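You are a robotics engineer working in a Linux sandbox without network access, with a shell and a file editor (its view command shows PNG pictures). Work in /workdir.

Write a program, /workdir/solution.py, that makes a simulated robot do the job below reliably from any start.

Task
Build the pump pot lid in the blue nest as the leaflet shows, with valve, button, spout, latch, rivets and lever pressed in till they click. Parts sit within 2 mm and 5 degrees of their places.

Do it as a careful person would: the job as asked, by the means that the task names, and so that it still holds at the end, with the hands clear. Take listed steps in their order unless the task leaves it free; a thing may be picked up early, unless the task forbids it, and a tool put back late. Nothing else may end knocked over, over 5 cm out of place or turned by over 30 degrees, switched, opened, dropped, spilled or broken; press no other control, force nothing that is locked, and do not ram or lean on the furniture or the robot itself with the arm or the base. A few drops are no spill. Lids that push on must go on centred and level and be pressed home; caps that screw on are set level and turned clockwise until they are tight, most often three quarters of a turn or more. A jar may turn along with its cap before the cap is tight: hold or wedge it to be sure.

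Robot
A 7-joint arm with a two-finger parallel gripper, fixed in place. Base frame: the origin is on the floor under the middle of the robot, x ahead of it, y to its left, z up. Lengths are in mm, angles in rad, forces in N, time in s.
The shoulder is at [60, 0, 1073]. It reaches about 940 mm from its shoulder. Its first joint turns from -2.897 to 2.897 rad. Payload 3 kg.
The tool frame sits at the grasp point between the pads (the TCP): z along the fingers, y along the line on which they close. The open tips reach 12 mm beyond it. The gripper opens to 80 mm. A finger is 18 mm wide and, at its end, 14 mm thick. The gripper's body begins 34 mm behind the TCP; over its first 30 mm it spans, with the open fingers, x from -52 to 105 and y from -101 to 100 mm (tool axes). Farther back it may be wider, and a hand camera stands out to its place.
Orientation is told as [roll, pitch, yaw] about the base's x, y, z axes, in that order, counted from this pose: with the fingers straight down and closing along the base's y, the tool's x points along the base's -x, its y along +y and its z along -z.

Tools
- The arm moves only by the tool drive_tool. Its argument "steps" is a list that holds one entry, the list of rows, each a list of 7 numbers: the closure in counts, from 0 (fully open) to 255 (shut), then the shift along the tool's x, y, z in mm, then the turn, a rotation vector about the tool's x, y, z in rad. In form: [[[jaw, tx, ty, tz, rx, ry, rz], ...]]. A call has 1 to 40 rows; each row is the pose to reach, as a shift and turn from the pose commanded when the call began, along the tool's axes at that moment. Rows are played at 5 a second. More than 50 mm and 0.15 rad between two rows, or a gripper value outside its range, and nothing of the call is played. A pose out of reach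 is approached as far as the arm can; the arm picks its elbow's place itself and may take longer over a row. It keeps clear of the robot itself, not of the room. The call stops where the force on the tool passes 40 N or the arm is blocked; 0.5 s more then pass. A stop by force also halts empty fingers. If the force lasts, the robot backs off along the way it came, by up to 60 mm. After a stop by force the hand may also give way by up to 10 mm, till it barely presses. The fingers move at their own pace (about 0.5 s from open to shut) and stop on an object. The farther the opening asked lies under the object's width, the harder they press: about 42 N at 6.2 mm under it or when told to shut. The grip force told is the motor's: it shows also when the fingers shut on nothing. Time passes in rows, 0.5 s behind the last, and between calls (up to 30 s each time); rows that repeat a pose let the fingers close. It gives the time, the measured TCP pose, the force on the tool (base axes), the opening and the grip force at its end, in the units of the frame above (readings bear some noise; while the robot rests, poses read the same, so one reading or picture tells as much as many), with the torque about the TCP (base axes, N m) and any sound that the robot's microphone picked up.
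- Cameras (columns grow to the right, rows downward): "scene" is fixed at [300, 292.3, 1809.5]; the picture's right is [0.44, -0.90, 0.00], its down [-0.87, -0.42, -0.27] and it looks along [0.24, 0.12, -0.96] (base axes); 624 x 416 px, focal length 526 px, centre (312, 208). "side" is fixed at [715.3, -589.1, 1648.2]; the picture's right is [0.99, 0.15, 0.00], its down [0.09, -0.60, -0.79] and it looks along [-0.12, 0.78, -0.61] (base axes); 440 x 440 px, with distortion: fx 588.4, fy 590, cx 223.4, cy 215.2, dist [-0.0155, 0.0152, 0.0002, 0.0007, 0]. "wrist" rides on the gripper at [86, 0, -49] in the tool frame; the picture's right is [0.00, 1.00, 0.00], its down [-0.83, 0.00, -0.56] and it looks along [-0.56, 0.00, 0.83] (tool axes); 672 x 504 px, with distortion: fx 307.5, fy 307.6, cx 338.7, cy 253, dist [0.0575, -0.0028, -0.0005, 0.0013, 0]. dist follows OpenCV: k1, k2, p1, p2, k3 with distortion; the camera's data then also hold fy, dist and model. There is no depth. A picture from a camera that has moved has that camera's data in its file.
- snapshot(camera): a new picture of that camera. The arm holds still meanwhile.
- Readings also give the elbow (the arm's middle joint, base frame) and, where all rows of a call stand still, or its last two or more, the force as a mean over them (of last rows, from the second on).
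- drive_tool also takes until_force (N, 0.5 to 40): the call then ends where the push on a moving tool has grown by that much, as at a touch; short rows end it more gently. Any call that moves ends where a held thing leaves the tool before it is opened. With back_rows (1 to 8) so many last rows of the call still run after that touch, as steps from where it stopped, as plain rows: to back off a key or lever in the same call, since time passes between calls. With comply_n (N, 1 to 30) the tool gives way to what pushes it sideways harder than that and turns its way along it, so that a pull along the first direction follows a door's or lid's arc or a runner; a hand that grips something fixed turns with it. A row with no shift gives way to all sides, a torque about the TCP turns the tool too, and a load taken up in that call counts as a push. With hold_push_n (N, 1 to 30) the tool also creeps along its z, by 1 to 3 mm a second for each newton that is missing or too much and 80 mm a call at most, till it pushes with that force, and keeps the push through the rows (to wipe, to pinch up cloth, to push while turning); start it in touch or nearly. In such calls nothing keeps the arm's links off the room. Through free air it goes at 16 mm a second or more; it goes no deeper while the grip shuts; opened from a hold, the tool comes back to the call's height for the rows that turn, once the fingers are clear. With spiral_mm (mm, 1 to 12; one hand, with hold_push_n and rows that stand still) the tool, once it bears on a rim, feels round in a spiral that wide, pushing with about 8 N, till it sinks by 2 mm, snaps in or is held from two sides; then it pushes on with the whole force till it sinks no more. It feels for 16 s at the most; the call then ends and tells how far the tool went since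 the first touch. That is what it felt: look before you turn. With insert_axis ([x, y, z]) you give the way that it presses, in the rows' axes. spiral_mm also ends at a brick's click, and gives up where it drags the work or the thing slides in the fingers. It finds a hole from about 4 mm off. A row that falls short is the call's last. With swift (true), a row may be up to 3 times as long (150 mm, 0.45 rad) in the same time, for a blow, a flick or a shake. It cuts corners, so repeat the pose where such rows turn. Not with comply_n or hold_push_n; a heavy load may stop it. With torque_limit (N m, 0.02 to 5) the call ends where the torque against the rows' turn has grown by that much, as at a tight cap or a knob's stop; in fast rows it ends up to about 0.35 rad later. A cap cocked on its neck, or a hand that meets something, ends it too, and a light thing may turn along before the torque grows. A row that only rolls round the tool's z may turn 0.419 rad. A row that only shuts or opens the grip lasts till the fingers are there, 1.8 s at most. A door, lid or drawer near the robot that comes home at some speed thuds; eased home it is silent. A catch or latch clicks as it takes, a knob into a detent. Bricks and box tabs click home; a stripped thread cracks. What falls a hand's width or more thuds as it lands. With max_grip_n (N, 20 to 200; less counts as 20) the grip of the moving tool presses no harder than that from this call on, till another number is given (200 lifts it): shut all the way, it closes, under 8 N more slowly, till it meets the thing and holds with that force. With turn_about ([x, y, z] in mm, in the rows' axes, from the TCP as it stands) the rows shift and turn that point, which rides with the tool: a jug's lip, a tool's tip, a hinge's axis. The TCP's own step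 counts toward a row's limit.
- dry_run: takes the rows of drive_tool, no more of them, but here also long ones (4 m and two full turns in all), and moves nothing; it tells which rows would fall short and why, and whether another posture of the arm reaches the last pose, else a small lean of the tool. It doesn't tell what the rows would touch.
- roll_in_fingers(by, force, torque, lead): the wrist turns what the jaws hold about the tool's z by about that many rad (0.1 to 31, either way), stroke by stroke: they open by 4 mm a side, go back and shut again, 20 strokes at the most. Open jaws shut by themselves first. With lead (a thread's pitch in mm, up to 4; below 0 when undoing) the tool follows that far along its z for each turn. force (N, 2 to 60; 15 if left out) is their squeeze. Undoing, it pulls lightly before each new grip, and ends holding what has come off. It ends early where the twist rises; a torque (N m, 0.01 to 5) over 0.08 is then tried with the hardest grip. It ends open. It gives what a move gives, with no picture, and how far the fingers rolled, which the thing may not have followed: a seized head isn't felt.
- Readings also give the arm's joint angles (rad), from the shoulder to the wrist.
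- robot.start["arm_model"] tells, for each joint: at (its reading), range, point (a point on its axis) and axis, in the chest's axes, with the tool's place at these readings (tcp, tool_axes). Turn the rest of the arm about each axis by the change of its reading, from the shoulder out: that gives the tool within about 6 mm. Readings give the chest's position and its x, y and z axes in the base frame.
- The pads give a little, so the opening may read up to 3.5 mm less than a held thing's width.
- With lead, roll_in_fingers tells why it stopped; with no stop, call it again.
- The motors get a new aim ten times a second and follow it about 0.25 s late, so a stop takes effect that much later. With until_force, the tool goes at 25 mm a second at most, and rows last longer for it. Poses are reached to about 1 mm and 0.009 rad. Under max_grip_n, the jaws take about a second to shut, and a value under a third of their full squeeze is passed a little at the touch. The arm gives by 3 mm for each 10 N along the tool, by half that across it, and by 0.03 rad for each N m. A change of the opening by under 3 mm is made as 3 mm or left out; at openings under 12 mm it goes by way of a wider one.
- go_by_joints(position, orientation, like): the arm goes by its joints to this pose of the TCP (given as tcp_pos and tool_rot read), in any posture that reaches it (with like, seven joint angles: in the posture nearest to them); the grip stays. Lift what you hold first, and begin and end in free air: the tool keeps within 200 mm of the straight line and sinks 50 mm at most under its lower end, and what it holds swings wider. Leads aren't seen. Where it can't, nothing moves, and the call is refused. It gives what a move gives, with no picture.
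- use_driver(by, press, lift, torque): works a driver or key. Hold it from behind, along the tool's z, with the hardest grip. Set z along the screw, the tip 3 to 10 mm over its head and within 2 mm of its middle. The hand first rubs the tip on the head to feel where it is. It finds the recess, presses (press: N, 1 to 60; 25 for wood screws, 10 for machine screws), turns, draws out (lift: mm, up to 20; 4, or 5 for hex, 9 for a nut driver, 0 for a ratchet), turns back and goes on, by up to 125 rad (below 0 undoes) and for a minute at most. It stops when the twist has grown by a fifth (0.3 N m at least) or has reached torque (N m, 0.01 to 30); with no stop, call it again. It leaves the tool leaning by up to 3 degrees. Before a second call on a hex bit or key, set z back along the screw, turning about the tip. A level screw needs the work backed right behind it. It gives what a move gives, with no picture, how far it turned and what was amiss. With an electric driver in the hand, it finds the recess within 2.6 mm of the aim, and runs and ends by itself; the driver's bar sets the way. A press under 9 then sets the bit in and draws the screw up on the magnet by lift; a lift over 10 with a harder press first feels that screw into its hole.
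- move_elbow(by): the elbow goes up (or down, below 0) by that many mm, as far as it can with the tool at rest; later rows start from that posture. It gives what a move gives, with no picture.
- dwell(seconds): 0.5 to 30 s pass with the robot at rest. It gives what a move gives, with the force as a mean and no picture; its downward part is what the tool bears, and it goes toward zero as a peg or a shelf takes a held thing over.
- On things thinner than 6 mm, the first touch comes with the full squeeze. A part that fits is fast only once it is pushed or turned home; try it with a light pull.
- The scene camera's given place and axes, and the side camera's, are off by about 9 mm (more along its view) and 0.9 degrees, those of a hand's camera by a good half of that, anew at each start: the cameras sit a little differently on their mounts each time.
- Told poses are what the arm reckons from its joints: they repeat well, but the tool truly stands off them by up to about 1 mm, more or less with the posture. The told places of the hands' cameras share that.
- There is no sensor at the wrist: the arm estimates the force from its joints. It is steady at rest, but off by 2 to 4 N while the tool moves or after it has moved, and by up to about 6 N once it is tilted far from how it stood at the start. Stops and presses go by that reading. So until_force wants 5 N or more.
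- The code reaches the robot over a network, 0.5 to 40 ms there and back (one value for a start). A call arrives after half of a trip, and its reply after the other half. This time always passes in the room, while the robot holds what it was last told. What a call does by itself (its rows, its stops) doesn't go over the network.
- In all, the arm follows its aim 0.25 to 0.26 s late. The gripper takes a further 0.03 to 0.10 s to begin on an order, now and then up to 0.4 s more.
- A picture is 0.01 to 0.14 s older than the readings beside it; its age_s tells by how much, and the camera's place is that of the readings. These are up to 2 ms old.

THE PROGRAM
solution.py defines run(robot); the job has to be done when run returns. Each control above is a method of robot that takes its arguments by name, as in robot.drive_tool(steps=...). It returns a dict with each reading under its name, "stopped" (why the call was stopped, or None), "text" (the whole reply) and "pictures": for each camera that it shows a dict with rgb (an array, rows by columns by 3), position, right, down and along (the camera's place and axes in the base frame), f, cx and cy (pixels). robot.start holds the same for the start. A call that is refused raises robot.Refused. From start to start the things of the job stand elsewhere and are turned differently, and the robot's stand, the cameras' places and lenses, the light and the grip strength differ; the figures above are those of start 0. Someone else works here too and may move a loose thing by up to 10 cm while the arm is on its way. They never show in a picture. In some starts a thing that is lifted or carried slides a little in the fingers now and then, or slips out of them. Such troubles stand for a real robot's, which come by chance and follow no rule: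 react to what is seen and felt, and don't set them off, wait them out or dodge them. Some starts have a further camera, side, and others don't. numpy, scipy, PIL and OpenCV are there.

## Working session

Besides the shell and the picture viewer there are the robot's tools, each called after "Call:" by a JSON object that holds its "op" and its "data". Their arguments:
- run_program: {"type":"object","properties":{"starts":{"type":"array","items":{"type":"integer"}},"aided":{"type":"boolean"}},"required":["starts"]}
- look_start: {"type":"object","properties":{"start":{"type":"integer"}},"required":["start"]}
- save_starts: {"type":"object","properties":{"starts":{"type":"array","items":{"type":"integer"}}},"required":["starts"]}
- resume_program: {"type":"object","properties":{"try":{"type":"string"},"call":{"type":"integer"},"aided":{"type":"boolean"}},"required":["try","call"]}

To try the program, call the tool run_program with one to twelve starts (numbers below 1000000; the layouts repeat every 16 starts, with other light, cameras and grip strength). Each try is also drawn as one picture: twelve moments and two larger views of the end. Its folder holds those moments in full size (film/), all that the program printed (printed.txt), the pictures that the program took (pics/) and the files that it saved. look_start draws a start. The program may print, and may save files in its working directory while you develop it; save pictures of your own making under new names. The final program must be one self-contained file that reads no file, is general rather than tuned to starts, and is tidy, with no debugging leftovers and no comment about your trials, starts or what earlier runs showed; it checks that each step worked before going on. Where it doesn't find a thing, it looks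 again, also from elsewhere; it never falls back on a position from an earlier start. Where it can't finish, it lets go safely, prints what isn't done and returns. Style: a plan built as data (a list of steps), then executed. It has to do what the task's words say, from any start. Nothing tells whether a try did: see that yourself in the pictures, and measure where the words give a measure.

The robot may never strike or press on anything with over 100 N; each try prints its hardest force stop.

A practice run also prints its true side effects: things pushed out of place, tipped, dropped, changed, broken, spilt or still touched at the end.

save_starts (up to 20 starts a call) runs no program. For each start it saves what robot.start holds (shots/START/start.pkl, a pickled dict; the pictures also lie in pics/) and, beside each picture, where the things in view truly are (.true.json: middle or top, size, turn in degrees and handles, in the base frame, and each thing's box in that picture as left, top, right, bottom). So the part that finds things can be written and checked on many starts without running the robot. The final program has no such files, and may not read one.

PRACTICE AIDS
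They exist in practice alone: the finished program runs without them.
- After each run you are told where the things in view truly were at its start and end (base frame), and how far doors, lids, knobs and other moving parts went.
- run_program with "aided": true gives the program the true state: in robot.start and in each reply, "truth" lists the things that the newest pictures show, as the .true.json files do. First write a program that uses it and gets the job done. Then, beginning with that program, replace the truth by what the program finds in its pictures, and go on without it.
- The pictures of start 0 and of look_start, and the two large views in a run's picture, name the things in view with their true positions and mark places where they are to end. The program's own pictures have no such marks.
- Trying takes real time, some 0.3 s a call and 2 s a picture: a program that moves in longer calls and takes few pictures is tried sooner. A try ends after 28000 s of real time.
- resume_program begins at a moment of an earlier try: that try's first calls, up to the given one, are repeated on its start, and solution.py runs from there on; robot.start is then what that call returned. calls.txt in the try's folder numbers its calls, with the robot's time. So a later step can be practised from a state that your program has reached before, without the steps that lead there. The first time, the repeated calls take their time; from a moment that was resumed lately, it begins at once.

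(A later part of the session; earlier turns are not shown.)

```bash
cd /workdir/dev; cat p60_bench.py p70_plan.py
```

```text
# ---------------------------------------------------------------------------
# What is known of the bench, and finding things on it
# ---------------------------------------------------------------------------

WORK_AREA = ((-560, 560), (-280, 360))
CELL = 2.5
REACH = 900
NEST_ROOM = 160
LEAFLET_FOOT = 180
SEARCH_ORDER = (COVER, HOUSING, BELLOWS, BUTTON, LATCH, LEVER, VALVE, SPRING, SPOUT, RIVET)
SURE, LIKELY = 0.68, 0.4
BOLD = ("red", "yellow", "green")
SOME_TURNS = [pose(rotation) for rotation in Rotation.random(2500, 1).as_matrix()]


class Thing:
    """A part at a place, with the pictures that show it there."""

    def __init__(self, part, where, views=(), score=1.0):
        self.part, self.pose, self.views, self.score = part, where, list(views), score

    @property
    def middle(self):
        return apply(self.pose, self.part.middle)

    @property
    def skin(self):
        return apply(self.pose, self.part.skin)

    def distance(self, points):
        return self.part.shape.distance(apply(inverse(self.pose), points))


def disc(radius):
    return cv2.getStructuringElement(cv2.MORPH_ELLIPSE, (2 * int(radius / CELL) + 1,) * 2)


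def peaks(image, apart, least, count):
    image, found = image.copy(), []
    while len(found) < count and image.max() > least:
        row, column = np.unravel_index(image.argmax(), image.shape)
        found.append((row, column))
        cv2.circle(image, (int(column), int(row)), int(apart), 0.0, -1)
    return found


class Bench:
    """The fixtures (jig and rack) and the parts, in the base frame."""

    def __init__(self, jig, shoulder):
        self.jig, self.rack = Thing(JIG, jig), None
        self.fixtures, self.parts = [self.jig], []
        self.shoulder = shoulder
        xs, ys = np.meshgrid(*(np.arange(low, high, CELL) for low, high in WORK_AREA))
        self.flat = np.stack([xs, ys, 0 * xs], -1)
        self.lay_grid()
        self.area = self.distance < REACH
        self.room = np.zeros(xs.shape, np.float32)
        self.foreign = np.clip(1.5 * (ys - LEAFLET_FOOT), 55, 300).astype(np.float32)

    def lay_grid(self):
        self.top = self.jig.pose[2, 3]
        self.grid = apply(self.jig.pose, self.flat)
        self.distance = np.linalg.norm((self.grid - self.shoulder)[..., :2], axis=-1)

    @property
    def things(self):
        return self.fixtures + self.parts

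    def solids(self, *but):
        return [(thing.part.shape, thing.pose) for thing in self.things if thing not in but]

    def height(self, points):
        """The height of the bench, the jig or the rack under each point."""
        tops = [thing.part.shape.height(apply(inverse(thing.pose), points)) for thing in self.fixtures]
        return np.max([np.where(top > 0, top + thing.pose[2, 3], self.top) for top, thing in zip(tops, self.fixtures)], 0)

    def cells(self, points):
        local = apply(inverse(self.jig.pose), points)
        return tuple(np.clip((local[..., axis] - WORK_AREA[axis][0]) / CELL, 0, size - 1).astype(int)
                     for axis, size in zip((1, 0), self.area.shape))

    def plan_of(self, views, colour, lift, others):
        """For each view, how much of this colour it shows over each cell, and how well it sees the cell."""
        surface = self.grid + Z * np.asarray(lift)[..., None]
        shares, weights = [], []
        for view in views:
            pixels = view.project(surface)
            steepness = (unit(view.eye - surface)[..., 2]).astype(np.float32)
            shares.append(view.sample(pixels, colour_share(view.rgb, colour)))
            weights.append(view.sample(pixels, view.uncovered(others)) * view.within(pixels, 2) * steepness ** 3)
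        return np.array(shares), np.array(weights)

    def chart(self, views):
        """Notes where the bench is bare, and how high the things that are no part of the job may be."""
        shares, weights = self.plan_of(views, "bench", 0.0, self.solids())
        bare = cv2.medianBlur(((shares > 0.5) & (weights > 0.05)).any(0).astype(np.uint8), 5)
        unseen = (weights < 0.05).all(0)
        for thing in self.things:
            spot = cv2.fillConvexPoly(0 * bare, cv2.convexHull(np.array(self.cells(thing.skin)[::-1], np.int32).T), 1)
            bare |= cv2.dilate(spot, disc(8)) | cv2.dilate(spot, disc(90)) & unseen
        _, labels = cv2.connectedComponents(cv2.morphologyEx(bare, cv2.MORPH_OPEN, disc(5)))
        row, column = self.cells(self.jig.middle)
        bare = cv2.morphologyEx((labels == labels[row, column]).astype(np.uint8), cv2.MORPH_CLOSE, disc(5))
        depth = cv2.distanceTransform(1 - bare, cv2.DIST_L2, 5) * CELL
        wide = cv2.dilate(cv2.erode(bare, disc(25), borderValue=0), disc(25))
        beyond = cv2.distanceTransform((depth < 70).astype(np.uint8), cv2.DIST_L2, 5) * CELL < 80
        self.area = ~beyond & (cv2.fillConvexPoly(0 * bare, cv2.convexHull(cv2.findNonZero(wide)), 1) > 0) & (self.distance < REACH)
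        self.room = cv2.distanceTransform(np.pad(bare, 1), cv2.DIST_L2, 5)[1:-1, 1:-1] * CELL
        over_bench = cv2.dilate(cv2.erode(wide, disc(25)), np.ones((2 * len(bare) - 1, 1)), anchor=(0, 2 * len(bare) - 2))
        self.foreign = np.where((bare == 0) & (over_bench > 0), np.minimum(15 + 1.6 * depth, 300), 0).astype(np.float32)

    def good_views(self, views, part, place, others, count):
        """The views that show this place best."""
        ring = place + np.vstack([circle_points(0.5 * part.radius, 0, 6), np.zeros(3)])
        merits = [view.open_to(ring, view.in_the_way(others, place, part.radius)).mean() ** 3 * unit(view.eye - place)[2] / norm(view.eye - place)
                  for view in views]
        return [views[k] for k in np.argsort(merits)[::-1][:count] if merits[k] > 1e-4]

    def gap(self, part, where):
        """How far the part is off the nearest top; below 0 if it is sunk into one."""
        skin = apply(where, part.skin)
        if part.peg and where[2, 2] > 0.95:
            skin = skin[part.skin[:, 2] >= -part.proud]
        return float(np.min([skin[:, 2] - self.top, *(thing.distance(skin) for thing in self.fixtures)]))

    def settle(self, views, part, guess, others):
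        """The guess fitted to the views: resting flat if that suits them, else leaning."""
        def judged(where, factor):
            score = agreement(views, part, where, others) * factor * (1 - 0.5 * ramp(abs(self.gap(part, where)), 2.0, 5.0))
            if score > 0.3 and apply(where, part.skin)[:, 2].min() < self.top + 3 and self.gap(part, where) > -2:
                score *= ramp(bench_around(views, part, where, others), 0.0, 0.45)
            return Thing(part, where, views, score)

        flat = judged(fit(views, part, guess, (5, 5, 0.4, 0.01, 0.01, 0.2), others, (4, 3, 2)), 1.0)
        on_fixture = (self.height(apply(guess, part.skin)) > self.top + 5).any()
        if len(views) < 2 or not on_fixture or flat.score < 0.25:
            return flat
        leaning = judged(fit(views, part, guess, (5, 5, 5, 0.3, 0.3, 0.3), others, (6, 4, 3, 2, 2)), 0.94)
        return max(flat, leaning, key=lambda thing: thing.score)

    def polish(self, thing):
        """Fits the thing anew from all round its pose, as edges side by side can be mistaken for each other."""
        guesses = [shift(offset) @ thing.pose for offset in (0 * Z, *circle_points(1.6, 0, 4))]
        thing.pose, _ = best_fit(thing.views, thing.part, guesses, (2, 2, 0.15, 0.003, 0.003, 0.1), self.solids(thing))

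    def poses_in_nest(self, part):
        """The ways in which the part could lean in the nest's bore."""
        poses = []
        for turned in (SOME_TURNS[::6] if part.round else SOME_TURNS):
            skin = apply(turned, part.skin[::3])
            low = skin[skin[:, 2] < skin[:, 2].min() + NEST_TOP - PLATE_TOP]
            (x, y), radius = cv2.minEnclosingCircle(low[:, :2].astype(np.float32))
            if radius < 25:
                poses.append(self.jig.pose @ shift(-x, -y, PLATE_TOP - skin[:, 2].min()) @ turned)
        return poses

    def examine(self, views, part, place, radius, others):
        """The best way in which the part could lie, stand or lean near this place."""
        floor = np.r_[place[:2], self.height(place)]
        views = self.good_views(views, part, floor + Z * apply(part.rests[0], part.middle)[2], others, 3)
        rounds = [part.resting_poses(floor)]
        if norm((place - self.jig.pose[:3, 3])[:2]) < 20 and part.radius < 30 and floor[2] < self.top + NEST_TOP:
            rounds.append(self.poses_in_nest(part))
        sockets = [self.rack.pose @ socket for socket in part.sockets if self.rack]
        found = [self.settle(views, part, socket, others) for socket in sockets if norm((socket[:3, 3] - place)[:2]) < 25]
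        for guesses in rounds if views else ():
            matches = match(views[0], part, guesses, radius, others, 3 + len(guesses) // 200)
            found += [self.settle(views, part, guess, others) for merit, guess in matches
                      if merit > max(0.1, 0.7 * matches[0][0])]
        return max(found, key=lambda thing: thing.score, default=None)

    def likely_places(self, views, part):
        """Places over the bare bench that show the part's colour; a bold colour counts on the fixtures too."""
        colour = part.paint[0][0]
        bold = colour in BOLD
        others = self.solids(*self.fixtures) if bold else self.solids()
        lift = apply(part.rests[0], part.middle)[2] + (self.height(self.grid) - self.top if bold else 0.0)
        shares, weights = self.plan_of(views, colour, lift, others)
        amount = ((shares * weights).sum(0) / (weights.sum(0) + 0.05) * self.area).astype(np.float32)
        size = part.radius / CELL
        blobs = cv2.GaussianBlur(amount, (0, 0), 0.5 * size) - 0.8 * cv2.GaussianBlur(amount, (0, 0), 1.2 * size)
        return [self.grid[cell] for cell in peaks(blobs * self.area, 1.2 * size, 0.012, 12)]

    def fixture_places(self, views, part):
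        """Places on the jig and the rack with edges that they don't have of their own."""
        relief = self.height(self.grid) - self.top
        surface = self.grid + Z * (relief + 4)[..., None]
        busy, seen = np.zeros((2, *self.area.shape), np.float32)
        for view in views:
            mask = view.uncovered(self.solids(*self.fixtures))
            for thing in self.fixtures:
                for pixel in view.project(apply(thing.pose, thing.part.shape.contour(
                        apply(inverse(thing.pose), view.eye))[:, :3])):
                    cv2.circle(mask, (int(pixel[0]), int(pixel[1])), 4, 0.0, -1)
            pixels = view.project(surface)
            weight = view.sample(pixels, mask) * view.within(pixels) * unit(view.eye - surface)[..., 2] ** 4
            busy += weight * view.sample(pixels, edge_maps(view.tone).max(0))
            seen += weight
        near = cv2.dilate((relief > 5).astype(np.uint8), disc(4))
        busy = cv2.GaussianBlur(busy / (seen + 0.3) * near, (0, 0), 0.35 * part.radius / CELL)
        return [self.grid[cell] for cell in peaks(busy * near, part.radius / CELL, 0.02, 24)]

    def socket_places(self, _, part):
        return [apply(self.rack.pose, socket[:3, 3]) for socket in part.sockets if self.rack]

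    def in_rack(self, thing):
        places = self.socket_places(None, thing.part)
        return tilt(thing.pose) < 0.15 and any(norm(place - thing.pose[:3, 3]) < 3.5 for place in places)

    def from_nest(self, thing):
        return norm((thing.middle - self.jig.pose[:3, 3])[:2])

    def overlaps(self, thing):
        return any((other.distance(thing.skin) < -1.5).mean() > 0.05 or norm(other.middle - thing.middle) < 8
                   for other in self.parts)

    def find(self, views, part):
        """The likeliest sight of this part that no known thing accounts for, or None."""
        best = None
        pale = part.paint[0][0] not in BOLD and part.radius < 40
        for places_of in (self.likely_places, self.socket_places, self.fixture_places)[:3 if pale else 1]:
            for place in places_of(views, part):
                thing = self.examine(views, part, place, 0.5 * part.radius + 5, self.solids())
                if thing is not None and thing.score > (best.score if best else LIKELY) and not self.overlaps(thing):
                    best = thing
                    if best.score >= SURE:
                        return best
        return best


# ---------------------------------------------------------------------------
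# Choosing how to hold a part and where to set it down
# ---------------------------------------------------------------------------

JAW_GAP = 3.2
EASY, HARD = 2.0, 5.0
PAD_SPOTS = np.array([(x, 0.0, z) for x in np.arange(-9, 9.1, 1.5) for z in np.arange(-4, 14.1, 1.0)])


def patch(a, b, c=None):
    """Points on the line from a to b, or on the rectangle that c adds to it."""
    points = line_points(a, b, 6 if c is not None else 12)
    return points if c is None else np.vstack([points + step for step in line_points(a, c, 5) - a])


def across(diameter, z0, z1):
    return Y, diameter, patch((0, 0, z0), (0, 0, z1)), 0.0


def wall(degrees):
    out = polar(1, math.radians(degrees))
    return out, 3.0, patch(50.3 * out + 44 * Z, 50.3 * out + 57 * Z), 0.0


# For each part: the closing direction, the width, where the pads may bear (halfway between them), and a surcharge.
GRIPS = {
    HOUSING: [wall(0), wall(120), wall(240)],
    VALVE: [across(18, 1, 11)],
    SPRING: [across(33, 16, 31)],
    BELLOWS: [across(56, 26, 39)],
    BUTTON: [across(50, 4, 18)],
    COVER: [(polar(1, angle), 58.8, patch(14 * Z, 28 * Z), 0.0) for angle in np.arange(8) * math.pi / 8],
    RIVET: [across(13, 0.5, 8.2), (Z, 24.2, patch((-1.5, -1.5, -2), (1.5, -1.5, -2), (-1.5, 1.5, -2)), 0.8)],
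    LEVER: [(Y, 29.7, patch((0, -7.35, 1.5), (0, -7.35, 10)), 0.0), (X, 15, patch((0, 0, 1), (0, 0, 12)), 0.3)],
    LATCH: [(X, 24, patch((0, -0.5, 2.5), (0, 9, 2.5), (0, -0.5, 11)), 0.0),
            (Y, 13.7, patch((-8, 4.4, 2.5), (8, 4.4, 2.5), (-8, 4.4, 10.5)), 0.2),
            (X, 19.8, patch((0, -2, -24), (0, -2, -12), (0, 2, -24)), 0.8),
            (Z, 40, patch((-8, 0, -6.8), (8, 0, -6.8), (-8, 2.5, -6.8)), 0.9)],
    SPOUT: [(X, 22, patch((0, -1, 1), (0, 16, 1), (0, -1, 11)), 0.0),
            (Y, 33, patch((-5, 7.5, 1), (5, 7.5, 1), (-5, 7.5, 11)), 0.1),
            *((Z, 12, patch((5.5 * side, 1, 6), (5.5 * side, 15, 6), (10.5 * side, 1, 6)), 0.7) for side in (-1, 1))],
}


class Hold:
    """One direction of the fingers on a part, with the spots of the pads that may bear on it."""

    def __init__(self, closing, approach, width, bearing_points, surcharge):
        centre = bearing_points.mean(0)
        self.tool = pose(np.array([np.cross(closing, approach), closing, approach]).T, centre)
        self.width, self.opening = width, max(width + 2 * JAW_GAP, 14.0)
        on_pad = apply(inverse(self.tool), bearing_points)[None] + PAD_SPOTS[:, None]
        cover = (ramp(np.abs(on_pad[..., 0]), 9.0, 6.0) * ramp(np.abs(on_pad[..., 2] - 3.0), 8.8, 6.0)).mean(1)
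        enough = cover > 0.01
        self.spots, cover = PAD_SPOTS[enough], cover[enough]
        self.costs = (surcharge + 2.0 * (1 - cover) ** 2 + 0.002 * ((self.spots - 3 * Z) ** 2).sum(1)
                      + (cover < 0.33) * (HARD - 3.0 * cover))


@functools.cache
def holds_of(part):
    holds = []
    for closing, *details in GRIPS[part]:
        first = -Z if abs(closing[2]) < 0.5 else X
        for angle in np.radians(np.arange(0, 360, 5)):
            holds += [Hold(side * closing, apply(turn(closing * angle), first), *details) for side in (-1, 1)]
    return [hold for hold in holds if len(hold.spots)]


def alike(part, where):
    """The poses that look the same as this one; a round part that lies gets its y level."""
    if not part.round:
        return [where]
    if abs(where[2, 2]) > 0.8:
        return [where @ turn(Z * angle) for angle in np.arange(18) * math.tau / 18]
    return [where @ turn(Z * bearing(-where[2, :2]))]


class Terrain:
    """Heights of everything on the bench, at 1 mm, widened by margins for the fingers and for the hand."""

    def __init__(self, bench, things):
        self.to_map = shift(-WORK_AREA[0][0], -WORK_AREA[1][0]) @ inverse(bench.jig.pose)
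        heights = cv2.resize(bench.foreign, None, fx=CELL, fy=CELL)
        self.columns, self.rows = heights.shape[::-1]
        for thing in things:
            points = apply(self.to_map @ thing.pose, thing.part.crust)
            np.maximum.at(heights.reshape(-1), self.cells(points), points[:, 2].astype(np.float32))
        self.tight, self.easy, self.wide = (cv2.dilate(heights, disc(margin * CELL)).ravel() for margin in (1, 3, 7))

    def cells(self, points):
        return (np.clip(points[..., 1], 0, self.rows - 1).astype(int) * self.columns
                + np.clip(points[..., 0], 0, self.columns - 1).astype(int))

    def clearance(self, heights, tool, points, spots=np.zeros((1, 3))):
        """How high the tool's points stay over the heights, with the tool set back by each of the spots."""
        frame = self.to_map @ tool
        points = apply(frame, points)[None] - (spots @ frame[:3, :3].T)[:, None]
        return (points[..., 2] - heights[self.cells(points)]).min(1)

    def hand_clearance(self, tool, opening):
        return min(self.clearance(self.wide, tool, points)[0] for points in (HAND_BODY, finger_points(opening)))


@dataclasses.dataclass(eq=False)
class Berth:
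    """A place for a part, on a fixture or on the bare bench; entry, slack and tips are as for a step of the plan."""
    pose: np.ndarray
    base: Thing = None
    entry: float = 0.0
    slack: float = 0.0
    tips: bool = False


@dataclasses.dataclass
class Move:
    cost: float
    hold: Hold
    tool: np.ndarray
    source: np.ndarray
    berth: Berth
    target: np.ndarray
    short: float


class Planner:
    """Plans the next move of one thing."""

    def __init__(self, bench, arm, thing, to_come=()):
        self.bench, self.arm, self.thing, self.part = bench, arm, thing, thing.part
        self.terrain = Terrain(bench, [other for other in (*bench.things, *to_come) if other is not thing])
        self.memory = {}

    def end_costs(self, hold, where, slack):
        """For each spot of the hold, what it costs to have the part in the fingers there, and how short it stays."""
        key = (hold, where.tobytes(), slack)
        if key not in self.memory:
            self.memory[key] = self._end_costs(hold, where @ hold.tool, slack)
        return self.memory[key]

    def _end_costs(self, hold, tool, slack):
        terrain, never = self.terrain, (np.full(len(hold.spots), np.inf), np.zeros(len(hold.spots)))
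        fingers = np.vstack([finger_points(hold.opening), finger_points(hold.width)])
        tips = terrain.clearance(terrain.tight, tool, fingers, hold.spots)
        usual = hold.spots[np.argmin(hold.costs + 20 * (tips + slack < 0.0) + (tips + slack < 1.0))]
        hand = (terrain.clearance(terrain.wide, tool, HAND_BODY, usual[None]) - (hold.spots - usual) @ tool[2, :3])
        short = np.clip(np.maximum(1.8 - tips, 8.0 - hand), 0.0, slack)
        tips, hand = tips + short, hand + short
        free = (tips >= 0.0) & (hand >= 4.0)
        if not free.any():
            return never
        margin, wrist = self.arm.model.posture(tool)
        if margin < 0.1 or terrain.clearance(terrain.wide, np.eye(4), (wrist[:, None] + circle_points(45, -58)).reshape(-1, 3))[0] < 10:
            return never
        margin = min(margin, self.arm.model.posture(raised(tool, 120))[0] + 0.05)
        roomy = terrain.clearance(terrain.easy, tool, fingers, hold.spots) + short >= 0.5
        costs = (0.06 * short + 0.5 * ~roomy + 0.4 * ramp(tips, 1.8, 1.0) + 1.0 * (tips < 1.0) + 0.5 * ramp(hand, 12.0, 4.0)
                 + 1.5 * ramp(margin, 0.5, 0.1) ** 2 + 0.03 * abs(self.arm.model.split(tool)[1] - self.arm.yaw))
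        return np.where(free & (margin >= 0.1), costs, np.inf), short

    def own_room(self, hold, where):
        """Which spots let the open fingers come down on the part without meeting it."""
        tool = where @ hold.tool
        points = apply(inverse(tool), apply(where, self.part.skin))
        rises = np.array([0, 5, 10, 16, 24])[:, None, None] * tool[2, :3]
        points = (points[None] - rises).reshape(-1, 3)
        points = points[(np.abs(points[:, 1]) > hold.opening / 2 - 1.2) & (np.abs(points[:, 0]) < 22)]
        deep = apply(inverse(tool), apply(where, self.part.skin))[:, 2].min() + hold.spots[:, 2] > -30
        if len(points) == 0:
            return deep
        moved = (points[None] + hold.spots[:, None]).reshape(-1, 3)
        return deep & (finger_shape(hold.opening).distance(moved).reshape(len(hold.spots), -1).min(1) > 1.0)

    def move_between(self, source, berths, limit=HARD):
        """The best single move from the source pose to one of the berths that costs less than the limit, or None."""
        sources = [(None, where) for where in alike(self.part, source)]
        targets = [(berth, where) for berth in berths for where in alike(self.part, berth.pose)]
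        options = []
        for hold in holds_of(self.part):
            ends = [[(berth, where) for berth, where in poses
                     if where[2, :3] @ hold.tool[:3, 2] < -0.42 and abs(where[2, :3] @ hold.tool[:3, 1]) < 0.55]
                    for poses in (sources, targets)]
            if all(ends):
                leans = [min(1 + where[2, :3] @ hold.tool[:3, 2] + 2 * (where[2, :3] @ hold.tool[:3, 1]) ** 2
                             for _, where in end) for end in ends]
                options.append((3.0 * sum(leans), hold, *ends))
        best = None
        for lean_cost, hold, starts, stops in sorted(options, key=lambda option: option[0] + option[1].costs.min()):
            if lean_cost + hold.costs.min() > limit - 0.1:
                break
            taking = np.array([self.end_costs(hold, where, 0.0)[0] for _, where in starts])
            if (lean_cost + hold.costs + taking).min() >= limit:
                continue
            giving, short = np.array([self.end_costs(hold, where, berth.slack) for berth, where in stops]).swapaxes(0, 1)
            total = lean_cost + hold.costs + taking.min(0) + giving.min(0)
            if total.min() < limit:
                total[~self.own_room(hold, starts[0][1])] = np.inf
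            spot = total.argmin()
            if total[spot] < limit:
                limit = total[spot]
                start, stop = taking[:, spot].argmin(), giving[:, spot].argmin()
                best = Move(limit, hold, hold.tool @ shift(-hold.spots[spot]), starts[start][1], *stops[stop],
                            short[stop, spot])
        return best

    def free_places(self):
        """Bare places on the bench, away from the jig, the handiest first."""
        bench = self.bench
        heights = cv2.resize(self.terrain.tight.reshape(self.terrain.rows, -1), bench.room.shape[::-1])
        room = np.minimum(bench.room, cv2.distanceTransform((heights < 2).astype(np.uint8), cv2.DIST_L2, 5) * CELL)
        from_nest = np.linalg.norm(bench.grid - bench.jig.pose[:3, 3], axis=-1)
        merit = (np.minimum(room - self.part.radius, 90) - 0.25 * np.abs(bench.distance - 560)
                 - 0.03 * np.linalg.norm(bench.grid - self.thing.middle, axis=-1) + 200)
        merit[(room < self.part.radius + 22) | (from_nest < NEST_ROOM + 10) | (bench.distance > 760)] = 0
        return [bench.grid[cell] for cell in peaks(merit, 70 / CELL, 0, 4)]

    def move_aside(self, goals=(), limit=HARD):
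        """A move to a bare place from which one of the goals, if any are given, can be reached."""
        best, least = None, np.inf
        rests = sorted(self.part.rests, key=lambda rest: -rest[2, :3] @ self.thing.pose[2, :3])
        for place, rest in itertools.product(self.free_places(), rests):
            yaws = [0.0] if self.part.round and abs(rest[2, 2]) > 0.9 else np.arange(12) * math.tau / 12
            for where in (level(*place, yaw) @ rest for yaw in yaws):
                move = self.move_between(self.thing.pose, [Berth(where, slack=1.5)], min(limit, least))
                onward = move and goals and self.move_between(where, goals, min(HARD, least - move.cost))
                if onward or move and not goals:
                    best, least = move, move.cost + (onward.cost if onward else 0.0)
            if best is not None:
                break
        return best

    def best_move(self, seats, sockets):
        """Straight to a seat if that is easy; else by way of the rack or of a bare place. None if there is no way."""
        where = self.thing.pose
        return (self.move_between(where, seats, EASY) or self.move_between(where, sockets) or self.move_between(where, seats)
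                or self.move_aside(seats + sockets) or self.move_aside(limit=3 * HARD))
```

```bash
cd /workdir/dev; cat p80_scout.py p90_main.py
```

```text
# ---------------------------------------------------------------------------
# Going about over the bench and looking at it
# ---------------------------------------------------------------------------

CAMERA = shift(86, 0, -49) @ turn(Y * -math.radians(34)) @ turn(Z * math.pi / 2)
BENCH_HEIGHT = 750.0
HEADROOM = 20.0

# Place in the jig's frame, distance, the tool's yaw from the arm's heading, and its lean.
NEST_VIEWS = [((0, -20, 15), 230, yaw, lean) for yaw, lean in ((-1.5, 0.55), (0.0, 0.0), (1.5, 0.0), (3.0, 0.6))]
BENCH_VIEWS = [((-200, -10, 0), 340, 3.0, 0.6), ((220, -10, 0), 340, 3.0, 0.6),
               ((250, -40, 0), 340, 0.0, 0.5), ((-280, -20, 0), 340, 0.0, 0.5)]


def find_jig(view):
    """The jig's pose from a fixed camera's picture, or None."""
    blue = cv2.GaussianBlur(colour_share(view.rgb, "blue"), (0, 0), 1) > 0.5
    _, _, sizes, centres = cv2.connectedComponentsWithStats(blue.astype(np.uint8))
    best, most = None, 0.6
    for size, place in zip(sizes[1:, 4], view.on_level(centres, BENCH_HEIGHT + NEST_TOP)[1:]):
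        if 1500 < size * (norm(place - view.eye) / view.focal[0]) ** 2 < 9000:
            guesses = [level(*place[:2], BENCH_HEIGHT, yaw) for yaw in np.arange(72) * math.tau / 72]
            for _, guess in match(view, JIG, guesses, 20, keep=2):
                where = fit([view], JIG, guess, (20, 20, 1, 0.002, 0.002, 0.2), reaches=(3, 2, 2))
                score = agreement([view], JIG, where)
                if score > most:
                    best, most = level(*where[:3, 3], bearing(where[:3, 0])), score
    return best


SHOTS = [0]  #dbg
def say(*a):  #dbg
    print(*[(("[" + " ".join(f"{k:.1f}" if abs(k) > .15 else f"{k:.2f}".replace("0.", ".") for k in x) + "]") if isinstance(x, np.ndarray) else f"{x:.2f}" if isinstance(x, float) else x) for x in a], file=open("say.txt", "a"))  #dbg
def keep(view, tag, items):  #dbg
    pickle.dump(dict(picture=view.picture, pose=view.pose, tool=view.tool, opening=view.opening, items=[(p.name, w) for p, w in items]), open(f"v{view.number:03d}{tag}.pkl", "wb"))  #dbg
import pickle  #dbg
np.set_printoptions(suppress=True, linewidth=200)  #dbg
class Scout:
    """Moves the hand through free air and keeps the knowledge of the bench up to date."""

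    def __init__(self, robot):
        self.robot, self.arm = robot, Arm(robot)
        self.mount, self.bench, self.views = np.eye(4), None, []
        self.load, self.held = None, None

    def snap(self):
        self.arm.rest()
        reply = self.robot.snapshot(camera="wrist")
        picture = reply["pictures"]["wrist"]
        self.truth = reply.get("truth", [])  #dbg
        view = View(picture, self.mount)
        view.tool = view.told @ inverse(CAMERA)
        view.fingers = [(finger_shape(round(self.arm.opening)), view.tool)]
        self.arm.learn(view.tool)
        view.picture, view.opening, view.number = picture, self.arm.opening, SHOTS[0]; SHOTS[0] += 1  #dbg
        return view

    def travel(self, goal, opening=None):
        """Goes up, across and down to the goal, as low as the things on the way allow."""
        arm, terrain = self.arm, Terrain(self.bench, self.bench.things)
        outline = [HAND_BODY, finger_points(round(arm.opening)), finger_points(round(opening or arm.opening))]
        if self.load is not None:
            outline.append(apply(self.held, self.load.part.skin))
        height = max(where[2, 3] + HEADROOM - terrain.clearance(terrain.wide, where, np.vstack(outline))[0]
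                     for where in [arm.at, *arm.between(arm.at, goal, 12.0, 0.08)])
        over = raised(goal, max(0.0, height - goal[2, 3]))
        if height > arm.at[2, 3] + 3:
            arm.rise(height - arm.at[2, 3])
        if not arm.move(over, opening=opening) or height > goal[2, 3] and not arm.move(goal, until_force=12):
            slipped = self.load is not None and arm.opening < 1
            raise Trouble(f"the {self.load.part.name} slipped out" if slipped else "the hand was held up on its way")

    def viewpoint(self, place, distance, yaw, lean):
        """A tool pose near this yaw and lean from which the camera has the place in its middle."""
        terrain = Terrain(self.bench, self.bench.things)
        heading = bearing(place - self.arm.model.shoulder)
        choices = itertools.product(heading + np.arange(-1.8, 3.4, 0.3), (0.6, 0.45, 0.3, 0.15, 0.0, -0.15), (0, 25, 50, 90))
        for choice in sorted(choices, key=lambda c: abs(c[0] - yaw) + 3 * abs(c[1] - lean) + c[2] / 40):
            tool = tool_pose((0, 0, 0), *choice[:2])
            tool = shift(place - apply(tool @ CAMERA, Z * (distance + choice[2]))) @ tool
            if terrain.hand_clearance(tool, round(self.arm.opening)) > HEADROOM and self.arm.model.posture(tool)[0] > 0.25:
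                return tool
        raise Trouble("there is no place to look from")

    def look(self, place, distance, lean, yaw=None, opening=None):
        self.travel(self.viewpoint(place, distance, self.arm.yaw if yaw is None else yaw, lean), opening)
        return self.snap()

    def tour(self, stations):
        views = []
        for spot, distance, yaw, lean in stations:
            place = apply(self.bench.jig.pose, spot)
            views.append(self.look(place, distance, lean, bearing(place - self.arm.model.shoulder) + yaw, FULL_OPENING))
        return views

    def locate_jig(self):
        """Finds the jig with the fixed camera, swinging the arm aside if it is in the way."""
        picture, home = self.robot.start["pictures"]["scene"], self.arm.at
        for swing in (-0.7, 0.7, None):
            jig = find_jig(View(picture))
            if jig is not None:
                self.bench = Bench(jig, self.arm.model.shoulder)
                return
            if swing is not None:
                self.arm.move(shift(self.arm.model.shoulder) @ turn(Z * swing) @ shift(-self.arm.model.shoulder) @ home)
                picture = self.robot.snapshot(camera="scene")["pictures"]["scene"]
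        raise Trouble("the jig isn't to be seen")

    def refine_mount(self, views, reaches):
        """Fits the camera's mount and the fixtures' places together."""
        fixtures = self.bench.fixtures

        def unpack(state):
            poses = [nudge(thing.pose, np.r_[x, y, state[6], 0, 0, yaw])
                     for thing, (x, y, yaw) in zip(fixtures, state[7:].reshape(-1, 3))]
            return self.mount @ nudge(np.eye(4), state[:6]), poses

        def sights(state):
            mount, poses = unpack(state)
            return [(view, view.told @ mount, thing.part.shape, where, view.fingers)
                    for view in views for thing, where in zip(fixtures, poses)]

        self.mount, poses = unpack(adjust(sights, [6, 6, 6, 0.01, 0.01, 0.01, 10] + [10, 10, 0.05] * len(fixtures), reaches))
        for thing, where in zip(fixtures, poses):
            thing.pose = where
        for view in views:
            view.pose = view.told @ self.mount
        self.bench.lay_grid()

    def calibrate(self):
        """Learns how the camera truly sits on the hand, from pictures of the jig taken all round it."""
        views, jig = self.tour(NEST_VIEWS), self.bench.jig
        slopes, places = [np.c_[np.zeros((3, 3)), 0.1 * np.eye(3)]], [np.zeros(3)]
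        for view in views:
            for _, guess in match(view, JIG, [jig.pose], 35, keep=1):
                seen = fit([view], JIG, guess, (10, 10, 10, 0.01, 0.01, 0.05), reaches=(6, 4, 2, 2))
                slopes.append(np.c_[np.eye(3), -view.told[:3, :3]])
                places.append(seen[:3, 3])
        if len(places) < 4:
            raise Trouble("the jig isn't where the fixed camera showed it")
        solution = np.linalg.lstsq(np.vstack(slopes), np.concatenate(places), rcond=None)[0]
        self.mount, jig.pose = shift(solution[3:]), level(*solution[:3], bearing(seen[:3, 0]))
        self.refine_mount(views, (5, 3, 2))
        if agreement(views, JIG, jig.pose) < LIKELY:
            raise Trouble("the pictures of the jig don't agree")
        self.views = views

    def survey(self, parts):
        """Finds the rack and these parts."""
        bench = self.bench
        self.views += self.tour(BENCH_VIEWS)
        bench.chart(self.views)
        bench.rack = rack = bench.find(self.views, RACK)
        if rack is not None:
            rack.pose = level(*rack.pose[:2, 3], bench.top, bearing(rack.pose[:3, 0]))
            bench.fixtures.append(rack)
            self.views.append(self.look(rack.middle, 200, 0.3))
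        self.refine_mount(self.views, (4, 3, 2, 2))
        for part in sorted(parts, key=SEARCH_ORDER.index):
            thing = bench.find(self.views, part)
            if thing is not None:
                bench.parts.append(thing)
        bench.chart(self.views)
        for view in self.views: keep(view, "survey", [])  #dbg
        self.dump("survey")  #dbg
        say("mount", self.mount[:3, 3], "top", bench.top, " ".join(f"{t.part.name[:3]}{t.score:.2f}" for t in bench.things))  #dbg

    def dump(self, tag):  #dbg
        b = self.bench  #dbg
        pickle.dump(dict(jig=b.jig.pose, room=b.room, foreign=b.foreign, area=b.area, mount=self.mount, at=self.arm.at, start={k: v for k, v in self.robot.start.items() if k != "pictures"}, fixtures=[(t.part.name, t.pose) for t in b.fixtures], parts=[(t.part.name, t.pose) for t in b.parts]), open(f"state_{tag}.pkl", "wb"))  #dbg
    def err(self, part, where):  #dbg
        m = apply(where, part.middle)  #dbg
        return min((m - t["centre"] for t in self.truth if t["name"].endswith(part.name)), key=norm, default=np.zeros(0)).round(1)  #dbg
    def inspect(self, thing):
        """The thing as two close pictures show it, there or near by; None if they don't."""
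        bench, part = self.bench, thing.part
        for _ in range(2):
            views = [self.look(thing.middle, 150 + part.radius, lean) for lean in (0.6, 0.0)]
            seen = [bench.settle(views, part, thing.pose, bench.solids())]
            if seen[-1].score < SURE:
                seen.append(bench.examine(views, part, thing.middle, 0.5 * part.radius + 5, bench.solids()))
            if seen[-1] is None or seen[-1].score < SURE:
                seen.append(bench.find(views, part))
            best = max(filter(None, seen), key=lambda thing: thing.score)
            bench.polish(best)
            say("inspect", part.name, views[0].number, [t and round(float(t.score), 2) for t in seen], difference(best.pose, thing.pose)[:3], "err", self.err(part, best.pose))  #dbg
            for view in views: keep(view, "inspect", [(part, best.pose)])  #dbg
            if best.score < LIKELY + 0.08:
                return None
            if norm(best.middle - thing.middle) < 40:
                break
            thing = best
        return best

    def search(self, part, near):
        """Looks for the part round a place, and then all over the bench; adds it to the known things."""
        bench = self.bench
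        around = [(apply(inverse(bench.jig.pose), near), 280, yaw, 0.45) for yaw in (0.0, 1.5)]
        for stations in (around, BENCH_VIEWS, NEST_VIEWS):
            views = self.tour(stations)
            thing = bench.find(views, part)
            for view in views: keep(view, "search", [])  #dbg
            say("search", part.name, thing and thing.score)  #dbg
            thing = thing and self.inspect(thing)
            if thing is not None:
                bench.parts.append(thing)
                return thing
        raise Trouble(f"the {part.name} isn't to be found")

    def locate(self, thing):
        """Measures the thing afresh, wherever it has got to."""
        self.bench.parts.remove(thing)
        seen = self.inspect(thing)
        if seen is None:
            seen = self.search(thing.part, thing.middle)
            self.bench.parts.remove(seen)
        thing.pose = seen.pose
        self.bench.parts.append(thing)


# ---------------------------------------------------------------------------
# The plan
# ---------------------------------------------------------------------------

@dataclasses.dataclass
class Step:
    """A part, what it goes on and where; how far it goes in, and how far short of that it may be let go.

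    tips tells that the seat juts out of the nest, so that pressing beside its hole would tip the lid.
    """
    part: Part
    base: Part
    seat: np.ndarray
    entry: float
    slack: float = 0.0
    clicks: bool = False
    tips: bool = False


PLAN = [
    Step(HOUSING, JIG, shift(0, 0, 12), entry=19),
    Step(VALVE, HOUSING, shift(0, 0, 28.5), entry=10, clicks=True),
    Step(SPRING, HOUSING, shift(0, 0, 18), entry=23, slack=2),
    Step(BELLOWS, HOUSING, shift(0, 0, 18), entry=33, slack=2),
    Step(BUTTON, HOUSING, shift(0, 0, 58.6), entry=7, clicks=True),
    Step(LATCH, HOUSING, shift(0, 58.3, 53.6), entry=21, slack=10, clicks=True),
    Step(SPOUT, HOUSING, shift(0, -81, 38), entry=24.8, clicks=True, tips=True),
    Step(COVER, HOUSING, shift(0, 0, 50.8), entry=24),
    *(Step(RIVET, COVER, shift(*place, 11.6), entry=12.5, slack=5, clicks=True) for place in RIVET_PLACES),
    Step(LEVER, COVER, shift(42, 0, 11.8), entry=7.2, clicks=True),
]


def run(robot):
    builder, to_do = Builder(robot), list(PLAN)
    try:
        builder.locate_jig()
        builder.calibrate()
        builder.survey([step.part for step in PLAN])
        builder.prepare(PLAN)
        while to_do:
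            builder.build(to_do[0])
            builder.secure()
            del to_do[0]
        print("The lid is built.")
    except (Trouble, robot.Refused) as trouble:
        print(f"Stopped, as {trouble}. Not done: {', '.join(step.part.name for step in to_do)}.")
    finally:  #dbg
        builder.dump("end")  #dbg
        open("log.txt", "w").write("\n".join(" ".join(map(str, row)) for row in LOG))  #dbg
    with contextlib.suppress(robot.Refused):
        builder.withdraw()
```

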